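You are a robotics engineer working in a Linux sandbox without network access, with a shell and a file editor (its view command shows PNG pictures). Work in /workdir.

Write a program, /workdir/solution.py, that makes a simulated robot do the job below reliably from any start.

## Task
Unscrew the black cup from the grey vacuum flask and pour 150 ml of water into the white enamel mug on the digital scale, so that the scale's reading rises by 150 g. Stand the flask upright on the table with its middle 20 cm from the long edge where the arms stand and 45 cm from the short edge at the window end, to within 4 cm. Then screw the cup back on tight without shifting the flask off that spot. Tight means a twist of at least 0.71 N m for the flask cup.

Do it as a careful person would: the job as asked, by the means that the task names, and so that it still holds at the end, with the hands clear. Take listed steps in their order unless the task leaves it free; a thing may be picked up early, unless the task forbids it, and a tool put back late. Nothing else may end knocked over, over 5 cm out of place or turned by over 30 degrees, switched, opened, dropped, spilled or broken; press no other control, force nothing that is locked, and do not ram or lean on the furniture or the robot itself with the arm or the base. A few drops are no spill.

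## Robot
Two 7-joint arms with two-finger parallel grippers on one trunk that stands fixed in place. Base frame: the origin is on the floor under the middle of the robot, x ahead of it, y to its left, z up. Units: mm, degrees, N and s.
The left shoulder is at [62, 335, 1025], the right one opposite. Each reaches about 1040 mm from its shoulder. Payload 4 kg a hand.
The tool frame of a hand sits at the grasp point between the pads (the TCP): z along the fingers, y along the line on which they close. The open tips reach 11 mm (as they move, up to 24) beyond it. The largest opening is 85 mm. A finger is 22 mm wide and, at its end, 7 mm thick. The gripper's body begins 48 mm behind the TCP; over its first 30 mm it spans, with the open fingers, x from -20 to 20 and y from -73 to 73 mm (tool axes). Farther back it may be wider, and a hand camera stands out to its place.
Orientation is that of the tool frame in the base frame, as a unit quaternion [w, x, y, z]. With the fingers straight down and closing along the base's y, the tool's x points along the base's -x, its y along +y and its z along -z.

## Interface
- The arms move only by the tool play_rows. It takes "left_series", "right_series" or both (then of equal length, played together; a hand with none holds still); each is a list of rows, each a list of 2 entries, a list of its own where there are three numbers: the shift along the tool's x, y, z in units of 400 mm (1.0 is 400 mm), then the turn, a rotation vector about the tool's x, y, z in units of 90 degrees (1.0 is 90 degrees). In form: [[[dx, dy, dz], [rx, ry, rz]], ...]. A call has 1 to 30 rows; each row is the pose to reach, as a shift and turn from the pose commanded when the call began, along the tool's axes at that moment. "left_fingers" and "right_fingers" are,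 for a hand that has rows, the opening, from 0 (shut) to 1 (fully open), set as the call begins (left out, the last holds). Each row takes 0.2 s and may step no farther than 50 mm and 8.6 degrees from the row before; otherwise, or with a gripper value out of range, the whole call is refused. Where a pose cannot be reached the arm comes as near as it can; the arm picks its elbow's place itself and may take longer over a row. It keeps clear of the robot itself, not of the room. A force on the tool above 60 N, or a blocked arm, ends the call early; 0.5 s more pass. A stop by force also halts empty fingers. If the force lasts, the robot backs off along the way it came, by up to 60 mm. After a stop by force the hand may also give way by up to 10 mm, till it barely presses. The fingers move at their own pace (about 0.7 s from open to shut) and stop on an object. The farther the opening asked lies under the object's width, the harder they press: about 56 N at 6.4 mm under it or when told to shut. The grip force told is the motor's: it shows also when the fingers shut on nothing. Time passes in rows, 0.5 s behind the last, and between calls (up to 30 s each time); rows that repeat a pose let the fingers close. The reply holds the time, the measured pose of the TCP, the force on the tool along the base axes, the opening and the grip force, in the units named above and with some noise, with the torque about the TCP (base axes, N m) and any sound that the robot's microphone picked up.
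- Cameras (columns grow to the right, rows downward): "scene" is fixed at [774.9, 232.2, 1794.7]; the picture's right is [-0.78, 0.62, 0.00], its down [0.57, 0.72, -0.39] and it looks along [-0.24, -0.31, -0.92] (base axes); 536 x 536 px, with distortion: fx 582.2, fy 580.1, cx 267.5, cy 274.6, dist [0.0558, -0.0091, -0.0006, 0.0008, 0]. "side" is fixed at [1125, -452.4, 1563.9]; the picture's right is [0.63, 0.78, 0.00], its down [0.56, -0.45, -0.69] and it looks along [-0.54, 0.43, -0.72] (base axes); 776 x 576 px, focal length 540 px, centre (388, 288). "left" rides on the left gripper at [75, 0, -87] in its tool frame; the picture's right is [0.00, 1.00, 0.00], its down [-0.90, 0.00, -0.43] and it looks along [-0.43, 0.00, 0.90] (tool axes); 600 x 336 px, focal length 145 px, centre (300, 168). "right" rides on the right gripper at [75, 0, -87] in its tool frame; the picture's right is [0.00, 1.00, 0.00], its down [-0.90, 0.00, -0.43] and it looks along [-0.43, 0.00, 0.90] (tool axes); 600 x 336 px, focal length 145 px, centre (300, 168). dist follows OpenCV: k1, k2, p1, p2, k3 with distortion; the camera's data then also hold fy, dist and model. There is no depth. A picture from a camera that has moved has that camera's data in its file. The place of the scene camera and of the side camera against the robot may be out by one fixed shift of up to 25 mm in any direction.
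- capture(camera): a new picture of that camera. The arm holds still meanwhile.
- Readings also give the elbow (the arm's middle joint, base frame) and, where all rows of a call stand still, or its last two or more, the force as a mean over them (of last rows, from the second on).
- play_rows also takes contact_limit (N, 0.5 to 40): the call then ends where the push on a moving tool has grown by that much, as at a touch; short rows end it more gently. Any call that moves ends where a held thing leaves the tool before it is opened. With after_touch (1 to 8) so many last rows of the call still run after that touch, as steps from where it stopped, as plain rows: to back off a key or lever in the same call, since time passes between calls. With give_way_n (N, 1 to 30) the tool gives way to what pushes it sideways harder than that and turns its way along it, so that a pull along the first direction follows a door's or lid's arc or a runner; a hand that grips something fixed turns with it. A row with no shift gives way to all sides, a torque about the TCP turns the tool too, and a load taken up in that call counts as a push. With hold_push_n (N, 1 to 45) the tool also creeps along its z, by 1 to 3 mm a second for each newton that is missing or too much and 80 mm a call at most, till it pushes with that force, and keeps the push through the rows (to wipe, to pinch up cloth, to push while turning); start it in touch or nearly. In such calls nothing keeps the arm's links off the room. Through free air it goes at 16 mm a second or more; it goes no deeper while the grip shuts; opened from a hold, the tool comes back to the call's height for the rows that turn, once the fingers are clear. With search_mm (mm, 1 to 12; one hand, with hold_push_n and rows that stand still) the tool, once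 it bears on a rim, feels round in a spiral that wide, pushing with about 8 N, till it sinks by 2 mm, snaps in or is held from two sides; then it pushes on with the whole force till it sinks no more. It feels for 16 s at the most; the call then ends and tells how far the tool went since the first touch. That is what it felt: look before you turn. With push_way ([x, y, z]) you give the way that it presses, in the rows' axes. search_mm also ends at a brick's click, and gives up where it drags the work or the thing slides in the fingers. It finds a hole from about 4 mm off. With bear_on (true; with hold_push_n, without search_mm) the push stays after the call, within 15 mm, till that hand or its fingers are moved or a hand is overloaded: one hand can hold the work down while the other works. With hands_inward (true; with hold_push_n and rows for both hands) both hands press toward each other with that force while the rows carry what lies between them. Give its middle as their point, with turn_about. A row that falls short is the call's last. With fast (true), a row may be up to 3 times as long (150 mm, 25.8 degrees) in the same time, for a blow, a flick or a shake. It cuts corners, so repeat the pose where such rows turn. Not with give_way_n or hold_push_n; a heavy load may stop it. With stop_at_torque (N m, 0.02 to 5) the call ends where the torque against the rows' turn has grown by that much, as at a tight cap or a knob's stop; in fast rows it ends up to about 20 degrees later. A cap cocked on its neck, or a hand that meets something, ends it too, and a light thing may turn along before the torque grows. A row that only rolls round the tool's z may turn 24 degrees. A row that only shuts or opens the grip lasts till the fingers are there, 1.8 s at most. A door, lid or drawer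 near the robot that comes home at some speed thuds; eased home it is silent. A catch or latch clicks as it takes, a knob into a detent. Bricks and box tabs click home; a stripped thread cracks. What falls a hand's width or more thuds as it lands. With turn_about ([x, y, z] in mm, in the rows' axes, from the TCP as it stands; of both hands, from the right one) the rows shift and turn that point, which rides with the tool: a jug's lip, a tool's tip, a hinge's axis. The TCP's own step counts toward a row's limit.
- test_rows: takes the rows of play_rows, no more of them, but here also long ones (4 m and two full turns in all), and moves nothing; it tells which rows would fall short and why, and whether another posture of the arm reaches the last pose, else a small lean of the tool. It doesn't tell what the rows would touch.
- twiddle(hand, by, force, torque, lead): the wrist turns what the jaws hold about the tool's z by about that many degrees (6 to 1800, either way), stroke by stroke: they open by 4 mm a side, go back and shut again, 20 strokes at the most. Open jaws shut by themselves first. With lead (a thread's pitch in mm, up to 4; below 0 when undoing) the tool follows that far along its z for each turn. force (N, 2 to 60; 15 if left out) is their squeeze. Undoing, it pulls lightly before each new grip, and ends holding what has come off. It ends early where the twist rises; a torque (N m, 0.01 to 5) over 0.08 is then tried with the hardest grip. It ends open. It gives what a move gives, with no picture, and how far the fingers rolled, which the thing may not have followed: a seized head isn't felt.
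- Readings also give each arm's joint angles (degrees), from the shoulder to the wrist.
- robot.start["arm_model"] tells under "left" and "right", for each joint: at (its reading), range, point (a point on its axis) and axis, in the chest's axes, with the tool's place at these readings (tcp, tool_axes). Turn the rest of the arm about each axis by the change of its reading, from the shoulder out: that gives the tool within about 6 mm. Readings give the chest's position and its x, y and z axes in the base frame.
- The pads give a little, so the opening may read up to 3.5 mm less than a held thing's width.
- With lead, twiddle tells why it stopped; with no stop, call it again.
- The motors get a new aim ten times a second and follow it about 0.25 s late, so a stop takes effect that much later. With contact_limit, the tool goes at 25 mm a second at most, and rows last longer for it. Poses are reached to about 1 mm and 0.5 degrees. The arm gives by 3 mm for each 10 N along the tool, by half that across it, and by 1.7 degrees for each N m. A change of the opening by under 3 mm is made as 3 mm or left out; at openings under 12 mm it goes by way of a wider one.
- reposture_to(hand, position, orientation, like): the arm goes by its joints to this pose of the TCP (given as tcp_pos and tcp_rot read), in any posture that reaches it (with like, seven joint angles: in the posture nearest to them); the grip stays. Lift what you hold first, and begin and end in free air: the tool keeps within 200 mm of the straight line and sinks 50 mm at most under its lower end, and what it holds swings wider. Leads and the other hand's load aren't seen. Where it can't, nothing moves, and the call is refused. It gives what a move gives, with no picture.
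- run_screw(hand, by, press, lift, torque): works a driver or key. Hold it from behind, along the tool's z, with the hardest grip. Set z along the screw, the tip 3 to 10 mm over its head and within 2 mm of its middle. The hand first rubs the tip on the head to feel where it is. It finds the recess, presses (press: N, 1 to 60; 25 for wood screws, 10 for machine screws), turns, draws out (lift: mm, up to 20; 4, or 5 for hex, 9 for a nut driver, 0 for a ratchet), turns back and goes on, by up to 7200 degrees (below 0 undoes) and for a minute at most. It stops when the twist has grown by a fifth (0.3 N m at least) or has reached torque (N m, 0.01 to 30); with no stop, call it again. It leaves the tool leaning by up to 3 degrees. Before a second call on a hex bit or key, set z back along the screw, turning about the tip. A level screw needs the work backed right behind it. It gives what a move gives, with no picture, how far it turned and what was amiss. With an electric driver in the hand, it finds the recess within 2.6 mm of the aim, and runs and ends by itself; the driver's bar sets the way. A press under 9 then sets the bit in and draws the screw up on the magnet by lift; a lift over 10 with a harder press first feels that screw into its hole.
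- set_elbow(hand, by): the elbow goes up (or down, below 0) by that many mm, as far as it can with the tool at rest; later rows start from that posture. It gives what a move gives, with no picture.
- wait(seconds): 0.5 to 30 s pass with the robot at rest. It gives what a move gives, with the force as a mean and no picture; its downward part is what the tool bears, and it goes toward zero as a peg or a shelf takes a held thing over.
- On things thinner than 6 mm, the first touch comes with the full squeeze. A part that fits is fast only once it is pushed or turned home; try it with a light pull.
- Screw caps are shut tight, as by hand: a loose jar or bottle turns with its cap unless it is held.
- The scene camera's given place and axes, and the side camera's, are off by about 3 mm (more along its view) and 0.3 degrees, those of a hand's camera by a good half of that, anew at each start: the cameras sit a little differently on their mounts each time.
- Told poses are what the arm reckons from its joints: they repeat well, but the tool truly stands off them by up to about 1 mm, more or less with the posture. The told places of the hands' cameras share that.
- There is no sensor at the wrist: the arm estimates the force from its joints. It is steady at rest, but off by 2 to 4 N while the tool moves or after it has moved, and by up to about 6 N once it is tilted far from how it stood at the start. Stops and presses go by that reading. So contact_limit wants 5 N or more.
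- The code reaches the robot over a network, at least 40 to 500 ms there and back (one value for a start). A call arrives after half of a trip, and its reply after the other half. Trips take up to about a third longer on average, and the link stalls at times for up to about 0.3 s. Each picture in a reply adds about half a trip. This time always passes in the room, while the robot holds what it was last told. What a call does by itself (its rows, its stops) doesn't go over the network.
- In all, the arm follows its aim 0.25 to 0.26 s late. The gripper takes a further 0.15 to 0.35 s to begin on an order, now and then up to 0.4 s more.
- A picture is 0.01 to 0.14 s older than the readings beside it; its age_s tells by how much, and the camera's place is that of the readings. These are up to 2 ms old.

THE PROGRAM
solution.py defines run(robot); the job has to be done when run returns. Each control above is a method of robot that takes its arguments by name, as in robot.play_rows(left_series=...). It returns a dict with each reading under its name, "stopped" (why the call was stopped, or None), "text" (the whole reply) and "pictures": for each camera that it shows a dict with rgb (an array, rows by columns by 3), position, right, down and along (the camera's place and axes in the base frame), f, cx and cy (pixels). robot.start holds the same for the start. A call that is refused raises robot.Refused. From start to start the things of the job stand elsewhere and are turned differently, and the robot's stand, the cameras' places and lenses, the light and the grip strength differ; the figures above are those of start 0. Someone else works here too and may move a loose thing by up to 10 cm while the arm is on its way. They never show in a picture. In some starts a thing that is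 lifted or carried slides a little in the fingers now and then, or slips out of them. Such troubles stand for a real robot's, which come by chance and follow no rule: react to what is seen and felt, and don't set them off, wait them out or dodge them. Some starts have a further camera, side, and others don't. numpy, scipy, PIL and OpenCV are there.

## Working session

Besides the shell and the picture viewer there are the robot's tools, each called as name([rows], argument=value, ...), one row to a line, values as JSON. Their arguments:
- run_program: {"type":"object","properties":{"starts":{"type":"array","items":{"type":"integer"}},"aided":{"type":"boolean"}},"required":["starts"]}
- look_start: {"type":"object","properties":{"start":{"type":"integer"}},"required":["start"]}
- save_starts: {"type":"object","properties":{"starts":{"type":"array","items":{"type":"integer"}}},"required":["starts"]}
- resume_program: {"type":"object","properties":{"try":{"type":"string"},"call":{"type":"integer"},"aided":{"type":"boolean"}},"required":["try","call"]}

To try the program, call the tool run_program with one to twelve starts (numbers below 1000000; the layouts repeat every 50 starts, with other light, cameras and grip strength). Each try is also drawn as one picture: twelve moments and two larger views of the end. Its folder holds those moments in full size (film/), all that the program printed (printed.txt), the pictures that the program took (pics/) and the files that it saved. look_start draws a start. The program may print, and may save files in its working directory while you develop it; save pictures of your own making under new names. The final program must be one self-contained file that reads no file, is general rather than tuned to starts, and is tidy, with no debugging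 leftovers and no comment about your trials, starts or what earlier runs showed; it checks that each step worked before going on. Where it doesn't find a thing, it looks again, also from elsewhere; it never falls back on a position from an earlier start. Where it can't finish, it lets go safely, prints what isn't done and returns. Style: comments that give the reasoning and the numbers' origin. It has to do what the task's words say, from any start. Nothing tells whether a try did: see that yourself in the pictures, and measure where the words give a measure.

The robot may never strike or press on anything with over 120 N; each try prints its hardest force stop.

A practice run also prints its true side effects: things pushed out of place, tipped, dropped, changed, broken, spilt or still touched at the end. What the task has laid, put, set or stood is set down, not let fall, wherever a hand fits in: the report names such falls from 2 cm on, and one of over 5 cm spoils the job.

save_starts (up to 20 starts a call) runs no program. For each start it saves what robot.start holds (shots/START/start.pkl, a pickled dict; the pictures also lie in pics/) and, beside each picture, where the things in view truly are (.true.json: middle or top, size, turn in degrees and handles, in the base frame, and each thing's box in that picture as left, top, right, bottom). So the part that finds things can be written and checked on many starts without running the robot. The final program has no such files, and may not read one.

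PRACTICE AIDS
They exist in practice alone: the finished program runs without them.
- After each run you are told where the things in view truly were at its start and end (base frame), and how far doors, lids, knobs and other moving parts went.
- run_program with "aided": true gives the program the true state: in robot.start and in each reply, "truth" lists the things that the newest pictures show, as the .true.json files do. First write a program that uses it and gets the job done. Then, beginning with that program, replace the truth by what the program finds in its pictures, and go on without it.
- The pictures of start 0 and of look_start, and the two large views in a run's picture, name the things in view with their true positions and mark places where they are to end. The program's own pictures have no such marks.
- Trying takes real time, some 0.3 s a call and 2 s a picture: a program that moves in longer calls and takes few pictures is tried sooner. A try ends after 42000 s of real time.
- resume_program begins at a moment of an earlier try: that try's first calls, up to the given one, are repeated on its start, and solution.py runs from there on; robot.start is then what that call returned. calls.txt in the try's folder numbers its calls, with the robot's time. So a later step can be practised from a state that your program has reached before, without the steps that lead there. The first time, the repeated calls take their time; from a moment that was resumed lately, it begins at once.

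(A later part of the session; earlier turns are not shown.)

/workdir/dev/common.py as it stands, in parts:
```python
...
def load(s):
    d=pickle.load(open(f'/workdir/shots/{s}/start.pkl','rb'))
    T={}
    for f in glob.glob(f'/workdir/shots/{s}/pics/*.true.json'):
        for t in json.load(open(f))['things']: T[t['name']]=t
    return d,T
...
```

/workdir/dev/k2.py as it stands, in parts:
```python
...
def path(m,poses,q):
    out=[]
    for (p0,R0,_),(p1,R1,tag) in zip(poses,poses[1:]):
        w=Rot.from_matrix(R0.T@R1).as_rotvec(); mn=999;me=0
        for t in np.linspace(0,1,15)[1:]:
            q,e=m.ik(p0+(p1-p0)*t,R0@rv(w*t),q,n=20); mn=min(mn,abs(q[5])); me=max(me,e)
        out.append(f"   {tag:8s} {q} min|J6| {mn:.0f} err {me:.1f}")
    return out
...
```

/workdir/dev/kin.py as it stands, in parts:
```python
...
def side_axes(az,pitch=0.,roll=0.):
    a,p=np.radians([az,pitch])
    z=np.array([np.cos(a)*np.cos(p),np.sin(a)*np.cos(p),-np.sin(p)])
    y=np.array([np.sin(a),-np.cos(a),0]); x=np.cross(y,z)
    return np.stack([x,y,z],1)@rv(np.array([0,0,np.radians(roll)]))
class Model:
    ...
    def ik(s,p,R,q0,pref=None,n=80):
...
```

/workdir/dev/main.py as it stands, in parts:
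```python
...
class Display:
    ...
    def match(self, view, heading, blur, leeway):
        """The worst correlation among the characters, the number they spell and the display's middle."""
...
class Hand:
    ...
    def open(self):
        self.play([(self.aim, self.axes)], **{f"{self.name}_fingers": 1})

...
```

```bash
cd /workdir && for s in 33 37; do echo == $s; grep -n -A22 "pour/leave_scale" runs/019_start$s/log.txt | cut -c1-260 | head -22; done; tail -8 runs/019_start34/log.txt | cut -c1-330
```

```text
== 33
101: 85 t=173.1 w=318 pour/leave_scale L play p=[ 605.3  176.8 1068.3] dp=[ 0.2 -0.2  0.3] az=-50 F=[ 0.8  2.2 -1.7] Tz=-0.14,0.02 o=72.3 J=[  0  29  18 122  70 -76 -31] e=1392
102- 86 t=177.0 w=325 watch_scale/view_display L play p=[594.4 176.4 838.4] dp=[0.1 0.4 0.6] az=-65 F=[ 0.2  1.8 -0.5] Tz=0.07,-0.01 o=72.3 J=[ 16  42  26 104 104 -52 -54] e=1333
103-    LOCK_ON -> -0.03539693 (array([645.1,  67. , 768. ]), 0, 1.0, 177)
104- 88 t=180.6 w=333 watch_scale/view_display L play p=[ 544.2  283.6 1023.7] dp=[0.1 0.  0.6] az=-65 F=[ 1.   1.6 -1.1] Tz=-0.23,0.08 o=72.3 J=[ 14  22  39  96 132 -72 -74] e=1412
105-    FIND89 pour/watch_scale mug  [878.8 -77.3 768. ] tilt=0.0 s=0.10 
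106-    FIND89 pour/watch_scale mug  [814.6  71.  768. ] tilt=0.0 s=0.66 
107-    FIND89 pour/watch_scale mug  [814.6  71.  768. ] tilt=0.0 s=0.66 
108-    FIND89 pour/watch_scale mug  [779.2 206.2 768. ] tilt=0.0 s=0.20 
109-    FIND_DISPLAY -> [709.1  63.  768. ] 
110- 90 t=184.8 w=342 watch_scale/view_display L play p=[655.3 179.  839.2] dp=[ 0.4 -0.2  0.4] az=-65 F=[0.2 0.4 0. ] Tz=0.10,0.08 o=72.3 J=[ 17  48  28  89 113 -55 -69] e=1306
111-    LOCK_ON -> 0.91497654 (array([714.6,  70.8, 768. ]), 0, 1.0, 140)
112-    FIND91 pour/watch_scale mug  [813.1  71.9 768. ] tilt=0.0 s=0.59 
113-    READ -> 140 q=0.89 n=92
114-    READ -> 140 q=0.88 n=93
115-    READ -> 140 q=0.88 n=94
116-    WEIGH -> 140.0 
117- 95 t=187.8 w=349 carry_flask/hang_over R play p=[ 723.9 -129.5  884.4] dp=[-0.3 -0.3 -0.6] az=45 F=[ 0.3 -1.2 -6.7] Tz=0.10,0.03 o=72.8 J=[ -3  66   0 103  48 -82  -8] e=1194
118-    FIND96 hang_over/check_hold open held [ 723.2 -130.5  767.8] tilt=0.5 s=0.63 err=[ 0.   0.2 -1.7] truetilt=0
119-    CHECK_HOLD -> True (array([-115.,   -0.,   -0.]), array([57.3,  0. ,  0. ]))
120- 97 t=191.9 w=358 carry_flask/hang_over R play p=[ 723.7 -129.1  884.7] dp=[-0.5  0.1 -0.3] az=-10 F=[-0.7 -0.8 -7.1] Tz=0.11,0.18 o=72.8 J=[ 20  70 -23 103 -35 -96  22] e=1172
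121-    FIND98 hang_over/check_hold open held [ 721.5 -129.9  767.6] tilt=1.1 s=0.66 err=[ 1.  -0.4 -2. ] truetilt=0
122-    CHECK_HOLD -> True (array([-115.,   -0.,   -0.]), array([57.3,  0. ,  0. ]))
== 37
101: 85 t=185.4 w=345 pour/leave_scale L play p=[ 676.5  127.9 1067.8] dp=[ 0.2 -0.1 -0.2] az=-50 F=[2.6 3.6 2.4] Tz=-0.67,0.19 o=73.3 J=[ 20  38  36 110  61 -79 -43] e=1356
102- 86 t=189.3 w=352 watch_scale/view_display L play p=[665.4 127.2 838.6] dp=[-0.   0.2  0.8] az=-65 F=[2.8 1.  1.1] Tz=-0.40,0.19 o=73.3 J=[ 29  54  44  89  96 -65 -65] e=1271
103-    LOCK_ON -> 0.15747695 (array([716.3,  18. , 768. ]), 0, 1.0, 477)
104- 88 t=193.1 w=360 watch_scale/view_display L play p=[ 615.4  235.4 1023.6] dp=[0.1 0.8 0.5] az=-65 F=[3.  1.1 0. ] Tz=-0.38,0.19 o=73.3 J=[ 26  36  56  84 118 -82 -77] e=1364
105-    FIND89 pour/watch_scale mug  [865.3  69.6 768. ] tilt=0.0 s=0.65 
106-    FIND_DISPLAY -> [764.3  90.  768. ] 
107- 90 t=196.8 w=368 watch_scale/view_display L play p=[710.2 207.1 839.3] dp=[0.1 0.8 0.5] az=-65 F=[2.1 3.3 0.6] Tz=-0.39,0.03 o=73.3 J=[ 20  58  46  76 103 -71 -70] e=1244
108-    LOCK_ON -> 0.92316085 (array([763.8,  70.3, 768. ]), 0, 1.0, 140)
109-    FIND91 pour/watch_scale mug  [864.9  71.  768. ] tilt=0.0 s=0.50 
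110-    READ -> 140 q=0.92 n=92
111-    READ -> 140 q=0.92 n=93
112-    READ -> 140 q=0.93 n=94
113-    WEIGH -> 140.0 
114- 95 t=201.0 w=378 carry_flask/hang_over R play p=[ 770.7 -131.7  886.3] dp=[0.  0.1 1.3] az=45 F=[ 1.8  1.5 -8.1] Tz=-0.40,0.15 o=72.4 J=[ -1  68   3  93  48 -79 -16] e=1184
115-    FIND96 hang_over/check_hold open held [ 770.9 -131.2  772.3] tilt=0.4 s=0.61 err=[1.3 1.5 0.8] truetilt=1
116-    CHECK_HOLD -> True (array([-115.,   -0.,   -0.]), array([57.3,  0. ,  0. ]))
117- 97 t=205.2 w=387 carry_flask/hang_over R play p=[ 770.8 -131.   886. ] dp=[0.1 0.8 1. ] az=-10 F=[ 1.1  0.1 -5.5] Tz=-0.40,0.20 o=72.4 J=[ 22  69 -14  96 -36 -85  20] e=1178
118-    FIND98 hang_over/check_hold open held [ 771.2 -130.1  771. ] tilt=0.5 s=0.68 err=[1.  1.2 0.5] truetilt=1
119-    CHECK_HOLD -> True (array([-115.,   -0.,   -0.]), array([57.3,  0. ,  0. ]))
120- 99 t=207.9 w=393 pour/brace R repo p=[ 770.6 -132.5  884.6] dp=[-0.1 -0.7 -0.4] az=-10 F=[ 1.9 -0.9 -4.3] Tz=-0.41,0.27 o=72.4 J=[ 28  68  -5  96 -41 -80  14] e=1185
121-100 t=209.6 w=395 pour/brace R repo p=[ 770.9 -132.1  884.4] dp=[ 0.2 -0.3 -0.6] az=-10 F=[ 1.3 -0.2 -5. ] Tz=-0.41,0.16 o=72.4 J=[ 35  67   4  96 -45 -75   9] e=1186
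122-101 t=210.9 w=398 pour/brace R repo p=[ 770.9 -132.7  884.2] dp=[ 0.2 -0.9 -0.8] az=-10 F=[ 2.9  1.1 -4.7] Tz=-0.41,-0.04 o=72.4 J=[ 41  68  14  97 -48 -70   3] e=1181
    CHECK_HOLD -> True (array([-115.,   -0.,   -0.]), array([57.3,  0. ,  0. ]))
 95 t=211.7 w=388 stand_on_spot/stand_flask R play p=[ 899.4 -103.5  864.9] dp=[ 0.4 -1.   3.9] az=-10 F=[-0.8 -0.4 -5.7] Tz=-0.18,0.05 o=72.4 J=[ 27  78  -1  64 -44 -61  26] e=1113
 96 t=214.3 w=392 stand_on_spot/stand_flask R play p=[ 899.3 -102.4  862.9] dp=[0.3 0.1 1.9] az=-10 F=[-0.4 -1.4 -0.9] Tz=-0.18,0.38 o=84.8 J=[ 27  78  -1  64 -44 -62  26] e=1111 right_fingers=1
 97 t=215.4 w=394 stand_on_spot R set_ p=[ 899.3 -102.5  863.1] dp=[0.3 0.  2.1] az=-10 F=[-0.5 -1.5 -1. ] Tz=-0.17,0.38 o=84.8 J=[ 27  78  -1  64 -44 -62  26] e=1111 by=289.0 !! right hand out of reach, approached as far as the arm can: row 1
 98 t=216.8 w=396 stand_on_spot R play p=[839.7 -92.1 861. ] dp=[-0.2 -0.   0. ] az=-10 F=[ 0.  -0.9 -1.9] Tz=-0.17,0.16 o=84.8 J=[ 31  75  -2  76 -45 -70  21] e=1136
 99 t=218.4 w=398 stand_on_spot/sight R play p=[800.9 -98.4 925.8] dp=[ 21.9   4.1 -44.2] az=-4 F=[  1.   -0.3 -13.7] Tz=-0.23,0.01 o=84.8 J=[ 30  64   0  93 -36 -73  14] e=1208 !! right hand out of reach, approached as far as the arm can: row 4 (row 4: the arm would meet the other arm; short by 21.0 mm and 2.0 degrees)
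100 t=219.4 w=400 let_go L play p=[ 815.7 -127.7 1083.1] dp=[-0.6 -2.2 13.1] az=-28 F=[ 1.8 -2.1 10.2] Tz=-0.19,-0.13 o=73.3 J=[  32   57   -2   77  174   52 -175] e=1257
101 t=220.6 w=402 let_go/leave_scale L play p=[ 813.3 -121.5 1082.5] dp=[  92.8 -347.4   14.5] az=-28 F=[ 5.3 -6.  10.9] Tz=0.21,-0.03 o=73.3 J=[  32   56   -2   79  174   53 -175] e=1260 !! left hand out of reach, approached as far as the arm can: row 1 (row 1: joint 5, 7 at its end (1 is at the shoulder); short by 20.0 mm and 
```

```bash
cd /workdir && f(){ grep " L " runs/$1/log.txt | sed -E 's/^ *([0-9]+) t=[0-9.]+ w=[0-9]+ ([^ ]+) L ([a-z_]+) p=(\[[^]]*\]).* az=(-?[0-9]+) .*J=(\[[^]]*\]) e=([0-9]+)(.*)/\1 \2 \3 \4 \5 \6 \7 \8/' | grep -v "fingers=" | tr -s ' ' | cut -c1-140; }; for s in 34 35; do echo == $s; f 019_start$s | sed '/pour\/leave/q'; done
```

```text
== 34
3 survey/look_out repo [ 540. 200.2 1089.8] -30 [-18 14 -14 144 39 -59 -12] 1434 
7 survey/look_out repo [ 559.9 60. 1130.6] -10 [ 52 14 5 128 -49 -51 27] 1433 
9 survey/leave_scale play [ 773.5 175.5 1067.8] -50 [ -9 43 0 88 76 -60 -48] 1331 
10 open_flask/survey play [ 803.2 175.4 1067.9] -65 [ -1 52 15 41 119 -78 -98] 1281 
12 watch_scale/view_display play [762.3 174.8 837.9] -65 [ 6 58 17 64 121 -58 -82] 1245 
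14 survey/leave_scale play [ 773.7 181.1 1068.1] -50 [-12 43 -4 88 78 -58 -48] 1331 
38 take_cup_off/grip_cup play [ 735.5 -11.5 1054.5] -55 [ 4 44 -10 92 64 -47 -36] 1329 
39 take_cup_off/grip_cup play [786.5 -84. 989.4] -55 [ 11 57 -10 77 59 -43 -34] 1257 
40 take_cup_off/grip_cup play [ 820.2 -132.5 978.6] -55 [ 15 63 -10 64 63 -37 -40] 1218 
42 open_flask/take_cup_off play [ 819.8 -132. 979.1] -5 [ 71 84 82 64 -58 6 -23] 1066 
44 take_cup_off/grip_cup set_ [ 820.4 -131.9 980.7] -5 [ 68 75 64 64 71 8 -137] 1127 by=400.0 !! left hand out of reach, approached as far a
45 take_cup_off/grip_cup play [ 820.5 -132.1 979.4] -55 [ 46 101 115 67 -4 -74 -112] 940 
47 open_flask/take_cup_off play [ 820.7 -131.8 980.9] -5 [ 67 75 62 64 75 10 -140] 1131 
49 take_cup_off/grip_cup set_ [ 820.5 -131.9 981.4] -5 [ 52 64 19 63 107 34 -138] 1209 by=369.0 !! left hand out of reach, approached as far
50 take_cup_off/grip_cup play [ 820.7 -132.3 980.5] -55 [ -5 82 -74 63 176 1 -100] 1086 
52 open_flask/take_cup_off play [ 821.3 -130.5 980.8] -5 [ 20 81 -71 61 156 71 -99] 1096 
54 take_cup_off/grip_cup set_ [ 820.7 -132.4 982. ] -5 [ 37 64 -16 62 124 50 -126] 1210 by=400.0 !! left hand out of reach, approached as fa
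55 take_cup_off/grip_cup play [ 820.5 -133. 979.8] -55 [ -5 82 -74 63 176 1 -101] 1086 
57 open_flask/take_cup_off play [ 821.2 -130.4 980.1] -5 [ 20 81 -71 61 156 71 -100] 1096 
59 take_cup_off/grip_cup set_ [ 820.5 -132. 982.3] -5 [ 37 64 -15 62 124 50 -126] 1211 by=400.0 !! left hand out of reach, approached as far
60 take_cup_off/grip_cup play [ 820.2 -132.6 981.5] -55 [ -5 82 -74 63 175 1 -98] 1086 
62 open_flask/take_cup_off play [ 820.8 -130.6 981.9] -5 [ 20 81 -70 61 156 71 -100] 1097 
63 take_cup_off/cup_is_free play [ 820.9 -130.6 981.9] -5 [ 20 81 -70 61 155 71 -100] 1098 
64 take_cup_off/cup_is_free play [ 820.4 -130.5 981.8] -5 [ 20 81 -70 61 156 71 -100] 1098 
66 take_cup_off/grip_cup set_ [ 820.4 -132.4 982.7] -5 [ 38 64 -12 62 122 49 -128] 1213 by=400.0 !! left hand out of reach, approached as fa
67 take_cup_off/grip_cup play [ 820.5 -132.5 981.9] -55 [ -5 82 -74 63 176 1 -100] 1087 
69 open_flask/take_cup_off play [ 821.1 -130.5 982.4] -5 [ 20 81 -71 61 156 71 -99] 1096 
70 take_cup_off/cup_is_free play [ 821.3 -130.6 982.4] -5 [ 20 81 -71 61 156 71 -99] 1097 
71 take_cup_off/cup_is_free play [ 821.1 -130.6 982.4] -5 [ 20 81 -71 61 156 71 -99] 1097 
73 take_cup_off/grip_cup set_ [ 820.5 -132.1 983.1] -5 [ 38 64 -12 62 122 48 -128] 1214 by=400.0 !! left hand out of reach, approached as fa
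74 take_cup_off/grip_cup play [ 821. -131.8 983.1] -55 [ -5 82 -74 63 175 1 -100] 1089 
76 open_flask/take_cup_off play [ 821.1 -130.9 983. ] -5 [ 20 80 -70 61 154 71 -100] 1102 
77 take_cup_off/cup_is_free play [ 820.9 -131.4 983.1] -5 [ 20 80 -69 61 154 71 -100] 1102 
78 take_cup_off/cup_is_free play [ 821. -131. 983.1] -5 [ 20 80 -69 61 154 71 -100] 1102 
80 take_cup_off/grip_cup set_ [ 820.9 -131.4 983.5] -5 [ 39 63 -10 62 121 48 -128] 1214 by=397.0 !! left hand out of reach, approached as fa
81 take_cup_off/grip_cup play [ 820.8 -131.4 983.5] -55 [ -5 82 -74 64 176 1 -100] 1087 
83 open_flask/take_cup_off play [ 821. -131.5 984.8] -5 [ 20 80 -70 61 155 71 -100] 1100 
84 take_cup_off/cup_is_free play [ 820.6 -131.2 990.8] -5 [ 20 80 -70 61 155 71 -99] 1104 
85 open_flask/take_cup_off play [ 820.5 -131.8 1020.2] -5 [ 20 77 -71 60 152 70 -97] 1122 
87 open_flask/take_cup_off play [ 820.5 -132.2 1068.3] -5 [ 20 74 -72 59 149 70 -93] 1148 
88 open_flask/take_cup_off play [ 820.4 -132.5 1068. ] -5 [ 24 75 -52 61 165 74 -118] 1136 
89 open_flask/take_cup_off play [ 819.4 -134.2 1069. ] -29 [ 32 60 -2 75 175 55 -176] 1238 !! left hand out of reach, approached as far as t
90 pour/leave_scale play [ 816.3 -125.5 1068.6] -28 [ 32 59 -2 77 175 56 -175] 1243 !! left hand out of reach, approached as far as the arm 
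== 35
3 survey/look_out repo [ 540.2 200.3 1090. ] -30 [-20 14 -16 144 39 -59 -11] 1433 
7 survey/look_out repo [ 560.3 59.9 1129.9] -10 [ 51 14 4 128 -48 -51 27] 1433 
9 survey/leave_scale play [ 726.5 133.7 1067.8] -50 [ -4 38 1 99 69 -60 -40] 1354 
10 open_flask/survey play [ 756.7 132.5 1067.3] -65 [ 5 44 14 59 119 -70 -92] 1328 
12 watch_scale/view_display play [716. 131.3 838.4] -65 [ 12 53 16 76 118 -51 -78] 1279 
14 survey/leave_scale play [ 724.8 132. 1067.3] -50 [ -8 39 -6 100 70 -56 -38] 1354 
38 take_cup_off/grip_cup play [ 691.5 -61.8 1055.4] -55 [ 10 41 -11 98 52 -45 -27] 1344 
39 take_cup_off/grip_cup play [ 743. -135.3 989.6] -55 [ 17 54 -11 83 48 -42 -24] 1270 
40 take_cup_off/grip_cup play [ 775.8 -183.1 978.6] -55 [ 20 61 -12 70 51 -35 -28] 1232 
42 open_flask/take_cup_off play [ 776.6 -182.5 980. ] -5 [ 77 90 96 62 -61 18 -33] 1015 
44 take_cup_off/grip_cup set_ [ 776. -182.9 980.5] -5 [ 69 71 50 62 72 21 -128] 1160 by=400.0 !! left hand out of reach, approached as far a
45 take_cup_off/grip_cup play [ 775.5 -183.4 979.3] -55 [ 54 103 117 73 -3 -72 -116] 925 
47 open_flask/take_cup_off play [ 776. -182. 981.] -5 [ 69 70 48 62 74 22 -129] 1162 
49 take_cup_off/grip_cup set_ [ 776. -183. 981.7] -5 [ 57 64 18 61 99 38 -131] 1206 by=338.0999999999999 !! left hand out of reach, approach
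50 take_cup_off/grip_cup play [ 775.7 -184.1 979.8] -55 [ -1 82 -74 69 175 11 -101] 1093 
52 open_flask/take_cup_off play [ 776.5 -182.7 980.8] -5 [ 27 81 -69 59 154 75 -101] 1098 
54 take_cup_off/grip_cup set_ [ 775.3 -184.7 981.9] -5 [ 42 66 -19 60 120 56 -122] 1201 by=400.0 !! left hand out of reach, approached as fa
55 take_cup_off/grip_cup play [ 775.9 -183.9 980.3] -55 [ -1 82 -74 69 176 11 -103] 1093 
57 open_flask/take_cup_off play [ 777.2 -183.4 981.4] -5 [ 27 81 -69 59 154 75 -101] 1099 
59 take_cup_off/grip_cup set_ [ 775.2 -184.4 982.6] -5 [ 44 65 -14 60 118 54 -124] 1206 by=400.0 !! left hand out of reach, approached as fa
60 take_cup_off/grip_cup play [ 775.3 -183.9 981.9] -55 [ -1 81 -74 70 176 11 -103] 1095 
62 open_flask/take_cup_off play [ 776.2 -183. 982.5] -5 [ 27 80 -68 59 154 75 -101] 1100 
63 take_cup_off/cup_is_free play [ 776.2 -183.1 982.5] -5 [ 27 80 -68 59 153 75 -101] 1101 
64 take_cup_off/cup_is_free play [ 776. -182.8 982.5] -5 [ 27 80 -68 59 153 75 -101] 1101 
66 take_cup_off/grip_cup set_ [ 776.3 -183.8 983.1] -5 [ 42 65 -18 60 120 56 -122] 1203 by=399.0999999999999 !! left hand out of reach, appr
67 take_cup_off/grip_cup play [ 774.9 -183.9 982. ] -55 [ -1 81 -74 70 172 11 -98] 1095 
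69 open_flask/take_cup_off play [ 776.7 -182.6 982.9] -5 [ 27 80 -68 59 153 75 -101] 1102 
70 take_cup_off/cup_is_free play [ 776.6 -183.1 983.3] -5 [ 27 80 -68 59 153 75 -101] 1103 
71 take_cup_off/cup_is_free play [ 776.5 -182.8 982.9] -5 [ 27 80 -68 59 153 75 -101] 1103 
73 take_cup_off/grip_cup set_ [ 775.7 -183.2 983.8] -5 [ 48 64 -3 60 111 49 -126] 1212 by=397.0 !! left hand out of reach, approached as far
74 take_cup_off/grip_cup play [ 775.9 -183.5 982.5] -55 [ -1 81 -73 69 176 10 -103] 1096 
76 open_flask/take_cup_off play [ 776.5 -182.1 983.7] -5 [ 27 80 -68 59 153 75 -101] 1103 
77 take_cup_off/cup_is_free play [ 776.6 -182.6 984.5] -5 [ 27 80 -68 59 152 75 -101] 1104 
78 take_cup_off/cup_is_free play [ 776.6 -182.7 984. ] -5 [ 27 80 -68 59 153 75 -101] 1104 
80 take_cup_off/grip_cup set_ [ 775.9 -183.5 984.4] -5 [ 49 64 -2 60 111 48 -127] 1212 by=396.0 !! left hand out of reach, approached as far
81 take_cup_off/grip_cup play [ 775.3 -183.2 983.4] -55 [ -1 81 -73 70 176 11 -103] 1097 
83 open_flask/take_cup_off play [ 776.5 -182.9 985.1] -5 [ 28 80 -68 59 153 75 -101] 1104 
84 take_cup_off/cup_is_free play [ 776.3 -182.9 991.5] -5 [ 27 79 -68 59 152 75 -100] 1108 
85 open_flask/take_cup_off play [ 776.3 -183. 1019.3] -5 [ 27 78 -70 58 151 75 -98] 1121 
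87 open_flask/take_cup_off play [ 776.2 -183.2 1068.6] -5 [ 28 74 -71 56 147 74 -94] 1150 
88 open_flask/take_cup_off play [ 775.9 -183.4 1068.8] -5 [ 31 75 -50 59 161 78 -117] 1137 
89 open_flask/take_cup_off play [ 776.6 -183.1 1069.6] -55 [ 38 119 161 72 -41 -46 -136] 819 
90 pour/leave_scale play [ 679.4 79.2 1068.6] -50 [ 34 108 137 110 -18 -114 -140] 889 
```

```bash
cd /workdir && cat > dev/lj.py <<'EOF'
import sys,re,glob
for d in sorted(sum((glob.glob(f'runs/{r}_start*') for r in sys.argv[1:]),[])):
    out={'off':[],'on':[]}; p=None
    for l in open(d+'/log.txt'):
        m=re.match(r' *\d+ t=\S+ w=\d+ (\S+) L (\S+) p=(\[.*?\]).* az=(-?\d+) .*J=\[(.*?)\] e=(\d+)(.*)',l)
        if not m or 'fingers=' not in m[7]: continue
        J=list(map(int,m[5].split()))
        k='off' if 'take_cup_off' in m[1] else 'on' if ('tighten' in m[1] or 'put_cup_on' in m[1]) else None
        if k: out[k].append(f'{J[2]}/{J[5]}')
        if k=='off': p=m[3]
    print(d[5:],p,'\n   off',' '.join(out['off']),'\n   on ',' '.join(out['on']))
EOF
python3 dev/lj.py 018 019; ls dev; cat dev/mkprobe.py | head -30
```

```text
018_start1029 [ 772.5 -176.7  984. ] 
   off -25/-30 6/-44 -48/-19 -9/-52 -58/-14 -10/-53 -57/-15 -10/-52 -57/-14 -12/-53 -58/-14 -11/-52 -58/-14 -11/-53 -58/-14 
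   on  -4/-37 90/14 15/-44 83/12 21/-47 81/11 25/-48 81/11 25/-48 80/11 26/-48 83/12 23/-48 81/11 27/-49 85/14 61/-8
018_start1131 [ 815.9 -121.9  983.5] 
   off -27/-29 3/-43 -71/-3 -12/-49 -73/-2 -12/-49 -73/-2 -11/-49 -72/-2 -12/-49 -72/-2 -12/-49 -72/-3 -12/-49 -73/-2 
   on  -4/-40 78/6 7/-44 76/5 18/-47 75/4 24/-51 75/5 24/-50 74/4 25/-50 74/4 24/-50 75/5 24/-51 75/5 40/-23
018_start118 [ 769.7 -186.6  983.5] 
   off -26/-29 7/-44 -47/-19 -8/-52 -56/-15 -11/-54 -57/-14 -10/-53 -57/-15 -10/-52 -56/-14 -11/-53 -57/-15 -12/-54 -57/-14 
   on  -3/-37 91/15 13/-42 84/13 20/-45 82/13 23/-46 81/12 27/-48 80/12 28/-48 82/13 24/-47 82/13 30/-49 84/14 53/-13
018_start1232 [ 816.6 -176.2  983.3] 
   off -25/-26 14/-37 -28/-25 20/-34 -28/-25 19/-34 -28/-25 19/-35 -28/-25 19/-34 -28/-24 19/-34 -29/-24 19/-35 -30/-24 
   on  28/-45 81/16 25/-44 84/16 21/-43 81/17 25/-44 80/16 24/-44 80/16 24/-44 81/16 24/-44 80/16 24/-43 81/16 43/-15
018_start219 [ 822.9 -132.1  983.5] 
   off -27/-29 16/-35 -20/-32 21/-32 -21/-31 21/-33 -22/-31 21/-33 -22/-31 20/-33 -23/-30 20/-33 -24/-30 19/-33 -25/-29 
   on  21/-48 75/6 22/-48 74/6 25/-49 77/6 18/-47 75/6 23/-49 75/6 25/-49 76/6 19/-47 75/6 22/-48 75/6 42/-21
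018_start320 [ 771.2 -178.5  983.2] 
   off -24/-30 7/-44 -48/-19 -8/-52 -56/-15 -10/-53 -56/-15 -9/-52 -58/-14 -11/-53 -56/-15 -9/-52 -57/-15 -10/-52 -58/-14 
   on  -4/-37 91/15 12/-43 84/12 20/-46 82/11 24/-48 79/11 29/-49 81/11 26/-48 82/11 26/-48 82/12 25/-49 81/12 44/-25
018_start421 [ 814.9 -133.   983.3] 
   off -27/-29 5/-41 -70/-4 -13/-50 -72/-2 -11/-48 -72/-3 -12/-49 -72/-2 -12/-49 -73/-2 -12/-49 -72/-2 
   on  -4/-40 80/7 8/-43 77/6 17/-47 75/6 23/-49 75/6 26/-50 74/5 25/-49 75/5 25/-49 75/5 22/-49 75/5 24/-48 74/5 33/-31
018_start523 [ 771.8 -129.7  983.5] 
   off -28/-32 1/-48 -53/-18 -6/-51 -58/-16 -6/-52 -58/-16 -6/-51 -57/-16 -6/-51 -58/-15 -6/-51 -58/-16 -6/-51 -58/-15 
   on  1/-44 72/-1 11/-48 73/0 21/-52 73/0 27/-55 73/0 22/-53 72/0 29/-55 73/0 20/-52 73/0 28/-54 75/1 36/-36
018_start625 [ 720.9 -177.2  983.1] 
   off -28/-34 -1/-53 -41/-28 -5/-55 -44/-28 -6/-56 -44/-27 -6/-56 -44/-27 -7/-56 -44/-27 -6/-56 -46/-26 
   on  3/-42 85/9 11/-46 83/8 13/-47 83/8 13/-47 82/7 11/-46 82/7 11/-46 83/8 11/-46 83/8 10/-47 82/7 29/-36
018_start726 [ 768.1 -175.8  983.6] 
   off -26/-30 6/-45 -48/-20 -10/-53 -57/-15 -10/-53 -56/-16 -12/-54 -56/-15 -10/-53 -56/-16 -10/-53 -57/-15 -11/-53 -57/-15 
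   on  -4/-38 90/13 11/-43 83/11 18/-46 82/10 23/-48 81/10 28/-50 84/11 20/-46 81/10 24/-48 80/10 29/-50 82/11 24/-38
018_start827 [ 771.5 -128.6  982.9] 
   off -27/-32 2/-47 -52/-19 -5/-51 -58/-16 -6/-52 -58/-15 -7/-52 -59/-15 -6/-51 -57/-16 -6/-51 -58/-15 -7/-51 -58/-15 
   on  0/-44 73/0 12/-47 73/1 18/-50 73/0 24/-52 73/0 28/-54 74/1 27/-54 74/1 25/-53 73/1 26/-53 73/0 25/-52
018_start928 [ 720.8 -141.1  983.3] 
   off -28/-36 -2/-54 -42/-29 -2/-54 -40/-30 -5/-55 -43/-29 -2/-54 -41/-29 0/-53 -42/-29 0/-53 -41/-29 -1/-53 -42/-29 
   on  11/-50 71/-3 8/-48 71/-4 8/-49 72/-3 8/-49 71/-4 9/-49 71/-3 7/-48 72/-4 8/-49 71/-4 8/-49 73/-3 29/-39
019_start33 [ 724.1 -129.3  982.9] 
   off -10/-44 9/-48 -35/-33 -1/-53 -42/-29 -2/-54 -43/-29 -2/-54 -43/-29 -3/-54 -43/-29 -3/-54 -44/-28 -3/-54 -44/-28 
   on  6/-50 68/-6 6/-48 71/-5 8/-49 70/-5 7/-49 70/-5 8/-49 70/-5 7/-49 69/-6 8/-50 69/-6 7/-48 74/-2 49/-23
019_start34 [ 821.9 -130.1  983.3] 
   off -10/-37 82/6 115/-74 62/10 -74/2 -71/71 -74/1 -71/71 -75/2 -70/71 -75/1 -71/71 -74/1 -69/71 -75/1 
   on  
019_start35 [ 776.2 -182.8  983.1] 
   off -12/-35 96/18 117/-72 48/22 -74/11 -69/75 -74/11 -69/75 -74/11 -68/75 -74/10 -68/75 -74/10 -68/75 -74/11 
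   on  142/-61 81/13 28/-48 88/15 18/-44 83/13 23/-46 83/14 28/-48 88/15 17/-44 85/14 23/-46 83/13 28/-47 89/17 33/-23
019_start36 None 
   off  
   on  
019_start37 [ 770.6 -130.9  983.2] 
   off -12/-40 18/-39 -8/-41 15/-40 -10/-41 20/-38 -4/-43 20/-38 -4/-43 20/-37 -4/-43 20/-37 -4/-43 21/-37 -4/-43 
   on  24/-54 73/0 28/-54 73/0 24/-53 73/1 28/-55 73/0 19/-51 73/0 26/-54 73/0 20/-51 74/0 26/-52 74/0 35/-30
019_start38 None 
   off  
   on  
__pycache__
am.py
base0.py
build.py
common.py
debug.py
e1.py
e2.py
e3.py
e4.py
e5.py
e6.py
e7.py
e8.py
ed.py
glyphs.txt
k2.py
k3.py
k4.py
k5.py
k6.py
k7.py
kin.py
learn.py
lj.py
main.py
mkprobe.py
ov.png
ov.py
p1.py
p1_014.py
p1_018.py
p2.py
p2_014.py
p2_018.py
pf.py
pp.py
pr1.py
ps.py
ps2.py
ps3.py
s_vision.py
sj.sh
sl.sh
sl2.py
t1.py
t2.py
t3.py
t4.py
t5.py
t6.py
t7.py
t8.py
t9.py
tile.py
tl.py
tq.py
v.py
z.png
z2.png
import sys
s=open('dev/main.py').read()+"\n\nMODE='wet'\n"+open('dev/debug.py').read()+"\n"+open(sys.argv[1]).read()
open('solution.py','w').write(s)
```

```bash
cd /workdir && f(){ grep " L " runs/$1/log.txt | sed -E 's/^ *([0-9]+) t=[0-9.]+ w=[0-9]+ ([^ ]+) L ([a-z_]+) p=(\[[^]]*\]).* az=(-?[0-9]+) .*J=(\[[^]]*\]) e=([0-9]+)(.*)/\1 \2 \3 \4 \5 \6 \7 \8/' | grep -v "fingers=" | tr -s ' ' | cut -c1-110; }; for s in 1232 1131; do echo == $s; f 018_start$s | grep -v "cup_is_free" | awk 'NR<=12 || (NR>=21 && NR<=31) || /grip_cup|tighten/ && NR>31 && c++<9'; done; for d in runs/018_start*; do f $(basename $d) | grep survey/leave_scale | tail -1; done; grep -l "no way" runs/01[3-8]*/printed.txt; cat dev/kin.py | head -50
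```

```text
== 1232
3 survey/look_out repo [ 540.1 200. 1090.2] -30 [-21 14 -18 144 39 -59 -11] 1433 
5 survey/leave_scale play [ 777.7 129.7 1067.6] -50 [-15 45 -20 88 78 -46 -42] 1323 
6 open_flask/survey play [ 807.6 128.8 1067.3] -65 [ 1 53 6 40 126 -72 -102] 1280 
8 watch_scale/view_display play [767. 128.4 837.9] -65 [ 7 59 9 61 129 -54 -89] 1243 
10 survey/leave_scale play [ 773.4 129.2 1068.1] -50 [-16 45 -22 89 79 -45 -42] 1323 
31 take_cup_off/grip_cup play [ 731.8 -54.2 1055.9] -55 [ 0 47 -26 90 60 -36 -26] 1315 
32 take_cup_off/grip_cup play [ 783. -126.9 990.9] -55 [ 8 60 -24 74 58 -32 -24] 1238 
33 take_cup_off/grip_cup play [ 816.1 -176.6 979.2] -55 [ 13 66 -25 60 66 -26 -33] 1195 
35 open_flask/take_cup_off play [ 816. -176.3 979.9] -5 [ 52 67 14 53 -82 -37 56] 1189 
37 take_cup_off/grip_cup play [ 816.8 -176.5 979.4] -55 [ 13 67 -27 60 65 -25 -30] 1193 
39 open_flask/take_cup_off play [ 816.7 -176. 980.9] -5 [ 54 67 20 54 -84 -34 53] 1185 
41 take_cup_off/grip_cup play [ 816.9 -176.5 979.8] -55 [ 12 67 -28 60 66 -24 -30] 1191 
63 open_flask/take_cup_off play [ 816.5 -176. 982.7] -5 [ 54 67 19 53 -85 -35 55] 1186 
67 take_cup_off/grip_cup play [ 816.8 -176.3 982.9] -55 [ 12 67 -30 60 67 -24 -31] 1191 
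69 open_flask/take_cup_off play [ 816.3 -175.9 983.5] -5 [ 54 67 19 54 -84 -34 54] 1187 
71 open_flask/take_cup_off play [ 816.8 -175.9 1019.4] -5 [ 53 64 17 53 -87 -34 60] 1208 
73 open_flask/take_cup_off play [ 816.9 -176. 1068.8] -5 [ 52 60 14 51 -92 -35 69] 1231 
74 open_flask/take_cup_off play [ 816.5 -175.8 1068.4] -5 [ 57 70 28 54 -68 -46 34] 1166 
75 open_flask/take_cup_off play [ 816.3 -176.1 1068.1] -55 [ 34 66 24 62 28 -61 -44] 1191 
76 pour/leave_scale play [ 774.5 130.4 1069. ] -50 [ 18 47 37 90 59 -76 -55] 1310 
77 watch_scale/view_display play [763.7 129.4 838.9] -65 [ 23 64 48 64 96 -72 -80] 1203 
205 shut_flask/leave_scale play [ 774.6 129.6 1068.7] -50 [ 17 47 35 90 60 -75 -55] 1311 
206 shut_flask/put_cup_on play [ 774.9 129.4 1063.8] -50 [ 17 47 35 90 60 -76 -54] 1309 
224 tighten/grip_cup set_ [ 902.6 -149.2 980.4] -55 [ 25 76 24 34 59 -44 -74] 1122 by=379.9000000000001 !! lef
225 tighten/grip_cup play [ 899.7 -144.7 984.1] -5 [ 57 85 81 38 -22 16 -59] 1055 
227 shut_flask/tighten play [ 899.4 -144.8 984.1] -55 [ 25 74 25 36 61 -44 -75] 1135 stop_at_torque=0.5
229 tighten/grip_cup set_ [ 900. -144.4 980.4] -55 [ 22 74 14 35 70 -41 -73] 1136 by=370.0999999999999 !! left
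230 tighten/grip_cup play [ 900. -144.1 984.4] -5 [ 57 86 84 38 -28 16 -56] 1048 
232 shut_flask/tighten play [ 899.9 -144.8 983.9] -55 [ 24 74 21 36 64 -43 -74] 1136 stop_at_torque=0.5
234 tighten/grip_cup play [ 899.9 -144.5 983.5] -5 [ 57 85 81 38 -22 16 -59] 1055 
236 shut_flask/tighten play [ 899.7 -144.9 983.2] -55 [ 25 75 25 36 62 -44 -76] 1133 stop_at_torque=0.5
238 tighten/grip_cup play [ 900.5 -144.3 982.5] -5 [ 56 85 80 38 -18 16 -62] 1057 
== 1131
3 survey/look_out repo [ 540.4 199.9 1090. ] -30 [-21 14 -18 144 39 -59 -10] 1433 
5 survey/leave_scale play [ 770.7 176.6 1066.8] -50 [-19 45 -17 88 82 -51 -45] 1325 
6 open_flask/survey play [ 800.1 176.5 1067.3] -65 [ -4 51 3 42 128 -74 -99] 1287 
8 watch_scale/view_display play [759.4 175.3 836.7] -65 [ 2 57 7 64 130 -54 -85] 1251 
10 survey/leave_scale play [ 771. 180.4 1068.2] -50 [-23 46 -23 88 85 -48 -45] 1320 
31 take_cup_off/grip_cup play [ 731.6 -1.3 1055.3] -55 [ -8 46 -28 92 67 -38 -29] 1317 
32 take_cup_off/grip_cup play [781.7 -74.1 988.7] -55 [ 2 59 -26 79 63 -35 -24] 1245 
33 take_cup_off/grip_cup play [ 815.5 -122. 978.5] -55 [ 7 65 -27 66 68 -30 -31] 1208 
35 open_flask/take_cup_off play [ 815. -122. 979.] -5 [ 44 62 3 66 -62 -42 44] 1225 
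37 take_cup_off/grip_cup play [ 815.5 -122.2 978.5] -55 [ -6 80 -70 66 58 -4 15] 1101 
39 open_flask/take_cup_off play [ 815.9 -121.3 979.8] -5 [ 38 62 -12 65 -56 -49 50] 1220 
41 take_cup_off/grip_cup play [ 816.4 -121.3 980.3] -55 [ -6 81 -72 66 45 -2 29] 1096 
63 open_flask/take_cup_off play [ 815.8 -121.3 983.5] -5 [ 37 62 -13 66 -56 -49 50] 1223 
67 take_cup_off/grip_cup play [ 816.2 -121.7 982.8] -55 [ -6 81 -72 66 37 -2 37] 1096 
69 open_flask/take_cup_off play [ 816. -122.2 984.8] -5 [ 38 62 -13 65 -57 -50 51] 1221 
71 open_flask/take_cup_off play [ 816. -121.5 1019.6] -5 [ 37 59 -13 65 -60 -48 55] 1240 
73 open_flask/take_cup_off play [ 816. -122.1 1068.4] -5 [ 37 56 -14 63 -65 -46 62] 1263 
74 open_flask/take_cup_off play [ 816.2 -121.9 1068.6] -5 [ 40 64 -6 65 -41 -63 36] 1210 
75 open_flask/take_cup_off play [ 816. -122. 1068.5] -55 [ 14 63 -11 67 47 -56 -26] 1214 
76 pour/leave_scale play [ 771.3 180.9 1068.9] -50 [-10 43 0 88 77 -60 -48] 1332 
77 watch_scale/view_display play [760.2 179.2 837.7] -64 [ 7 58 19 65 119 -59 -80] 1246 
206 shut_flask/leave_scale play [ 772. 180.1 1068.3] -50 [-10 43 -1 88 77 -60 -48] 1331 
207 shut_flask/put_cup_on play [ 772.2 180.1 1063.7] -50 [-10 44 -1 88 77 -60 -47] 1328 
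227 tighten/grip_cup play [896.3 -94.6 984.6] -5 [ 59 83 78 53 -49 6 -29] 1071 
229 shut_flask/tighten play [896.2 -94.9 984.7] -55 [ 17 70 7 44 72 -44 -66] 1165 stop_at_torque=0.5
231 tighten/grip_cup play [896.5 -94.8 983. ] -5 [ 59 82 76 53 -39 5 -36] 1077 
233 shut_flask/tighten play [896.1 -94.8 982.6] -55 [ 20 71 18 44 64 -47 -68] 1161 stop_at_torque=0.5
235 tighten/grip_cup play [896.5 -94.6 982.5] -5 [ 59 82 74 52 -28 4 -46] 1081 
237 shut_flask/tighten play [896. -94.5 982.6] -18 [ 50 70 47 61 -6 -17 -39] 1165 stop_at_torque=0.5 !! stoppe
238 shut_flask/tighten play [895.9 -94.8 982.5] -20 [ 48 68 43 62 -1 -20 -39] 1175 
239 shut_flask/tighten play [896. -94.8 982.5] -23 [ 45 67 38 62 5 -24 -40] 1185 
240 shut_flask/tighten play [896. -94.7 982.4] -26 [ 42 66 34 63 12 -26 -41] 1192 
10 survey/leave_scale play [ 725.1 130.9 1068.5] -50 [-20 41 -24 99 74 -46 -34] 1344 
10 survey/leave_scale play [ 771. 180.4 1068.2] -50 [-23 46 -23 88 85 -48 -45] 1320 
10 survey/leave_scale play [ 723.4 133.4 1068. ] -50 [-20 41 -24 99 74 -46 -34] 1345 
10 survey/leave_scale play [ 773.4 129.2 1068.1] -50 [-16 45 -22 89 79 -45 -42] 1323 
10 survey/leave_scale play [ 775.2 178.5 1068.2] -50 [-22 46 -23 88 85 -47 -45] 1319 
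10 survey/leave_scale play [ 725. 130.9 1068.1] -50 [-19 41 -24 99 73 -46 -34] 1345 
10 survey/leave_scale play [ 771.2 179.7 1068.4] -50 [-23 46 -23 88 85 -48 -45] 1321 
10 survey/leave_scale play [ 724.6 180.3 1068.2] -50 [-26 42 -25 98 81 -48 -38] 1341 
10 survey/leave_scale play [ 673.4 130.5 1068.1] -50 [-25 38 -30 109 69 -46 -26] 1361 
10 survey/leave_scale play [ 724.1 131.4 1068. ] -50 [-20 41 -24 99 74 -46 -34] 1344 
10 survey/leave_scale play [ 726.3 176. 1069.7] -50 [-25 42 -24 98 81 -48 -38] 1342 
10 survey/leave_scale play [ 674.5 179.1 1068.6] -50 [-30 38 -28 108 77 -50 -31] 1359 
runs/016_start12/printed.txt
import numpy as np
from scipy.spatial.transform import Rotation as Rot
def rv(v):
    t=np.linalg.norm(v)
    if t<1e-12: return np.eye(3)
    k=v/t; K=np.array([[0,-k[2],k[1]],[k[2],0,-k[0]],[-k[1],k[0],0]])
    return np.eye(3)+np.sin(t)*K+(1-np.cos(t))*K@K
def side_axes(az,pitch=0.,roll=0.):
    a,p=np.radians([az,pitch])
    z=np.array([np.cos(a)*np.cos(p),np.sin(a)*np.cos(p),-np.sin(p)])
    y=np.array([np.sin(a),-np.cos(a),0]); x=np.cross(y,z)
    return np.stack([x,y,z],1)@rv(np.array([0,0,np.radians(roll)]))
class Model:
    def __init__(s,start,hand):
        m=start['arm_model'][hand]; C=np.array(start['chest axes']).T; o=np.array(start['chest position'])
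        s.at=np.array(m['at']); s.ax=np.array(m['axis'])@C.T; s.ax/=np.linalg.norm(s.ax,axis=1)[:,None]; s.pt=np.array(m['point'])@C.T+o
        s.rng=np.array(m['range']); s.tcp=C@m['tcp']+o; s.R=C@np.array(m['tool_axes']).T
    def fk(s,q):
        R=np.eye(3); t=np.zeros(3); A=[];P=[]
        for i in range(7):
            A.append(R@s.ax[i]); P.append(R@s.pt[i]+t)
            r=rv(s.ax[i]*np.radians(q[i]-s.at[i])); t=t+R@(s.pt[i]-r@s.pt[i]); R=R@r
        return R@s.tcp+t,R@s.R,np.array(A),np.array(P)
    def ik(s,p,R,q0,pref=None,n=80):
        q=np.array(q0,float)
        for it in range(n):
            p1,R1,A,P=s.fk(q)
            e=np.r_[(p-p1)/300,Rot.from_matrix(R@R1.T).as_rotvec()]
            J=np.vstack([np.cross(A,p1-P).T/300,A.T])
            Ji=J.T@np.linalg.inv(J@J.T+1e-3*np.eye(6))
            dq=Ji@e
            if pref is not None and it<n-15:
                g=np.zeros(7); g[2]=np.radians(pref-q[2])*.3
                dq+=(np.eye(7)-Ji@J)@g
            elif np.linalg.norm(e)<1e-4: break
            dq*=min(1,.3/max(np.abs(dq).max(),1e-9))
            q=np.clip(q+np.degrees(dq),s.rng[:,0]+2,s.rng[:,1]-2)
        return q,np.linalg.norm(e)*300
```

```bash
cd /workdir && python3 dev/lj.py 014 016 017 | grep -v "^   on" | paste - - | cut -c1-190; tail -5 runs/016_start12/log.txt | cut -c1-250; cat runs/016_start12/printed.txt; python3 - <<'EOF'
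import sys,pickle; sys.path.insert(0,'dev')
from kin import *
st=pickle.load(open('shots/0/start.pkl','rb'))
for hand,q0,poses in (('right',(-20,20,0,130,0,-40,0),[((540,-260,1070),0,10),((600,-300,1080),10,10),((600,-280,1100),15,20),((600,-320,1100),25,20)]),('left',(20,20,0,130,0,-40,0),[((600,300,1070),-50,10),((600,300,1100),-50,20)])):
    m=Model(st,hand); print(m.rng.tolist())
    for p,h,pi in poses:
        q,e=m.ik(np.array(p,float),side_axes(h,pi),q0); print(hand,p,h,pi,q.round(),round(e,1))
EOF
```

```text
014_start0 [ 716.8 -127.2  982.7] 	   off -29/-37 -1/-55 -40/-32 -6/-57 -43/-30 -10/-59 -47/-28 -12/-60 -48/-28 -18/-63 -51/-26 -22/-65 -56/-24 -35/-72 -45/-28 
014_start12 [ 821.8 -132.   983.8] 	   off -27/-28 14/-36 -21/-31 20/-33 -21/-31 20/-34 -22/-31 19/-34 -23/-31 19/-34 -16/-34 19/-34 -17/-34 26/-30 -26/-29 
014_start14 [ 721.9 -134.7  985.2] 	   off -28/-36 0/-53 -40/-31 -1/-54 -41/-31 -1/-54 -41/-30 -1/-54 -42/-30 -1/-54 -43/-29 -2/-54 -43/-29 -2/-54 -44/-29 
014_start17 [822.6 -78.9 982.4] 	   off -24/-34 5/-41 -25/-33 9/-39 -21/-35 8/-40 -22/-35 7/-40 -24/-33 6/-41 -26/-33 10/-39 -21/-35 9/-39 -22/-34 
014_start2 [ 770.4 -180.8  983.7] 	   off -26/-29 6/-45 -48/-19 -9/-52 -57/-14 -11/-53 -57/-15 -10/-52 -57/-15 -11/-53 -57/-15 -10/-52 -57/-15 -11/-53 -57/-15 
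014_start22 [ 823.6 -177.5  984.3] 	   off -24/-26 16/-36 -24/-26 16/-36 -24/-26 16/-36 -25/-26 16/-36 -30/-23 21/-33 -30/-23 20/-34 -30/-23 20/-34 -31/-22 
014_start3 [ 766.4 -128.4  984.5] 	   off -27/-33 0/-48 -51/-20 -6/-51 -57/-17 -5/-51 -57/-16 -7/-52 -57/-17 -6/-51 -56/-17 -7/-52 -57/-16 -6/-51 -57/-16 
014_start4 [ 820.9 -180.2  983.9] 	   off -26/-25 16/-36 -29/-24 22/-34 -28/-24 14/-37 -30/-23 17/-35 -24/-26 17/-35 -27/-25 14/-36 -31/-23 17/-35 -27/-25 
014_start6 [ 819.5 -178.9  982.6] 	   off -25/-26 15/-37 -28/-24 21/-34 -27/-24 22/-33 -26/-25 23/-33 -22/-27 99/20 117/-67 42/24 -72/1 -65/67 -72/2 
014_start7 [ 771.6 -127.2  986.3] 	   off -28/-31 2/-47 -50/-20 -5/-51 -56/-17 -7/-52 -59/-15 -6/-51 -57/-16 -7/-52 -58/-16 -6/-51 -56/-17 -7/-51 -58/-16 
016_start10 [ 820.  -130.1  985. ] 	   off -26/-29 5/-41 -70/-4 -12/-49 -72/-2 -12/-49 -73/-2 -12/-49 -72/-3 -12/-49 -72/-2 -13/-49 -73/-2 -11/-48 -73/-2 
016_start12 [ 819.9 -130.9  984.5] 	   off -27/-29 14/-37 -22/-31 19/-34 -23/-31 18/-34 -24/-30 16/-35 -19/-33 15/-35 -20/-32 21/-32 -20/-32 22/-32 -20/-32 
016_start13 [ 768.  -186.7  982.3] 	   off -24/-30 8/-44 -46/-20 -8/-52 -55/-16 -11/-54 -56/-15 -10/-53 -56/-15 -10/-53 -55/-15 -12/-54 -57/-15 -11/-53 -56/-15 
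016_start15 [ 771.  -180.9  984.6] 	   off -24/-30 8/-43 -46/-20 -10/-52 -57/-15 -11/-53 -57/-15 -10/-52 -58/-14 -11/-52 -56/-15 -12/-53 -58/-14 -11/-53 -58/-14 -10/-52 -56/-15 -11/-53 -59/-
016_start16 [ 716.9 -132.4  983.3] 	   off -11/-44 8/-49 -34/-34 0/-53 -39/-32 0/-53 -41/-30 -1/-54 -41/-31 -1/-54 -41/-30 -2/-54 -42/-30 -6/-56 -43/-29 
016_start17 [821.5 -79.8 982.5] 	   off -24/-33 2/-42 -29/-31 6/-41 -24/-33 5/-41 -26/-32 9/-39 -21/-35 8/-40 -23/-34 7/-40 -24/-33 6/-41 -26/-32 
016_start22 [ 822.2 -177.7  982.4] 	   off -25/-26 15/-36 -28/-24 12/-38 -68/-4 -6/-46 -70/-3 -17/-50 -71/-2 -22/-52 -71/-2 -26/-54 -70/-2 -15/-50 -71/-2 
016_start5 [ 765.3 -131.1  983.1] 	   off -28/-32 2/-48 -49/-21 -5/-52 -55/-18 -5/-52 -55/-18 -6/-52 -56/-17 -6/-51 -56/-17 -6/-52 -56/-18 -5/-51 -55/-18 
017_start12 [ 820.1 -130.6  983.1] 	   off -27/-29 5/-40 -72/-2 -12/-49 -74/-1 -12/-49 -73/-2 -11/-48 -73/-2 -15/-50 -73/-2 -13/-49 -73/-1 -12/-48 -73/-1 
017_start18 [ 771.4 -183.1  983.5] 	   off -26/-29 7/-44 -48/-19 -9/-52 -57/-14 -10/-52 -56/-15 -11/-53 -57/-15 -11/-52 -57/-14 -12/-53 -58/-14 -10/-52 -57/-15 
165 t=345.3 w=840 shut_flask/let_go L play p=[ 772.   -74.2 1022.5] dp=[-0.5 -0.8 -0.1] az=-13 F=[ 1.1  0.1 -0.1] Tz=0.20,0.80 o=85.2 J=[ 70  62  60  89 -11 -22 -42] e=1217
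166 t=347.1 w=843 let_go/stand_flask R play p=[ 897.2 -103.6  862.1] dp=[0.3 0.1 1.1] az=43 F=[ 6.  -1.7  3. ] Tz=0.17,0.88 o=72.5 J=[ -1  79  -5  62  52 -59 -26] e=1106
167 t=349.2 w=848 let_go/stand_flask R play p=[ 896.5 -103.4  860.6] dp=[-0.4  0.3 -0.4] az=43 F=[ 2.7 -2.4  0.4] Tz=0.17,0.53 o=84.8 J=[ -1  79  -6  62  52 -60 -25] e=1103 right_fingers=1
168 t=351.6 w=852 shut_flask/let_go R play p=[ 794.4 -199.2  880.9] dp=[-0.7  0.6 -0.1] az=43 F=[ 4.  -2.6 -1. ] Tz=0.02,0.93 o=84.8 J=[-12  70  -4  88  56 -74 -16] e=1170
    FIND169 shut_flask/find_flask shut  [ 900.2 -101.4  750. ] tilt=0.0 s=0.72 err=[2.2 0.6 0.5] truetilt=0
Could not pour 150 g: it found no way there; nothing moved
Not done: pour 150 g
[[-175.0, 175.0], [-126.0, 126.0], [-175.0, 175.0], [2.0, 145.0], [-175.0, 175.0], [-117.0, 117.0], [-175.0, 175.0]]
right (540, -260, 1070) 0 10 [  2.  17. -23. 143. -27. -70.  12.] 73.3
right (600, -300, 1080) 10 10 [-16.  18. -13. 141.  15. -58.  -2.] 0.0
right (600, -280, 1100) 15 20 [-22.   8. -18. 131.  34. -32. -21.] 0.0
right (600, -320, 1100) 25 20 [-40.  13. -20. 125.  71. -42. -41.] 0.0
[[-175.0, 175.0], [-126.0, 126.0], [-175.0, 175.0], [2.0, 145.0], [-175.0, 175.0], [-117.0, 117.0], [-175.0, 175.0]]
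left (600, 300, 1070) -50 10 [-32.  32.  -1. 114.  88. -76. -35.] 0.0
left (600, 300, 1100) -50 20 [-32.  23.  -4. 108.  99. -67. -53.] 0.0
```

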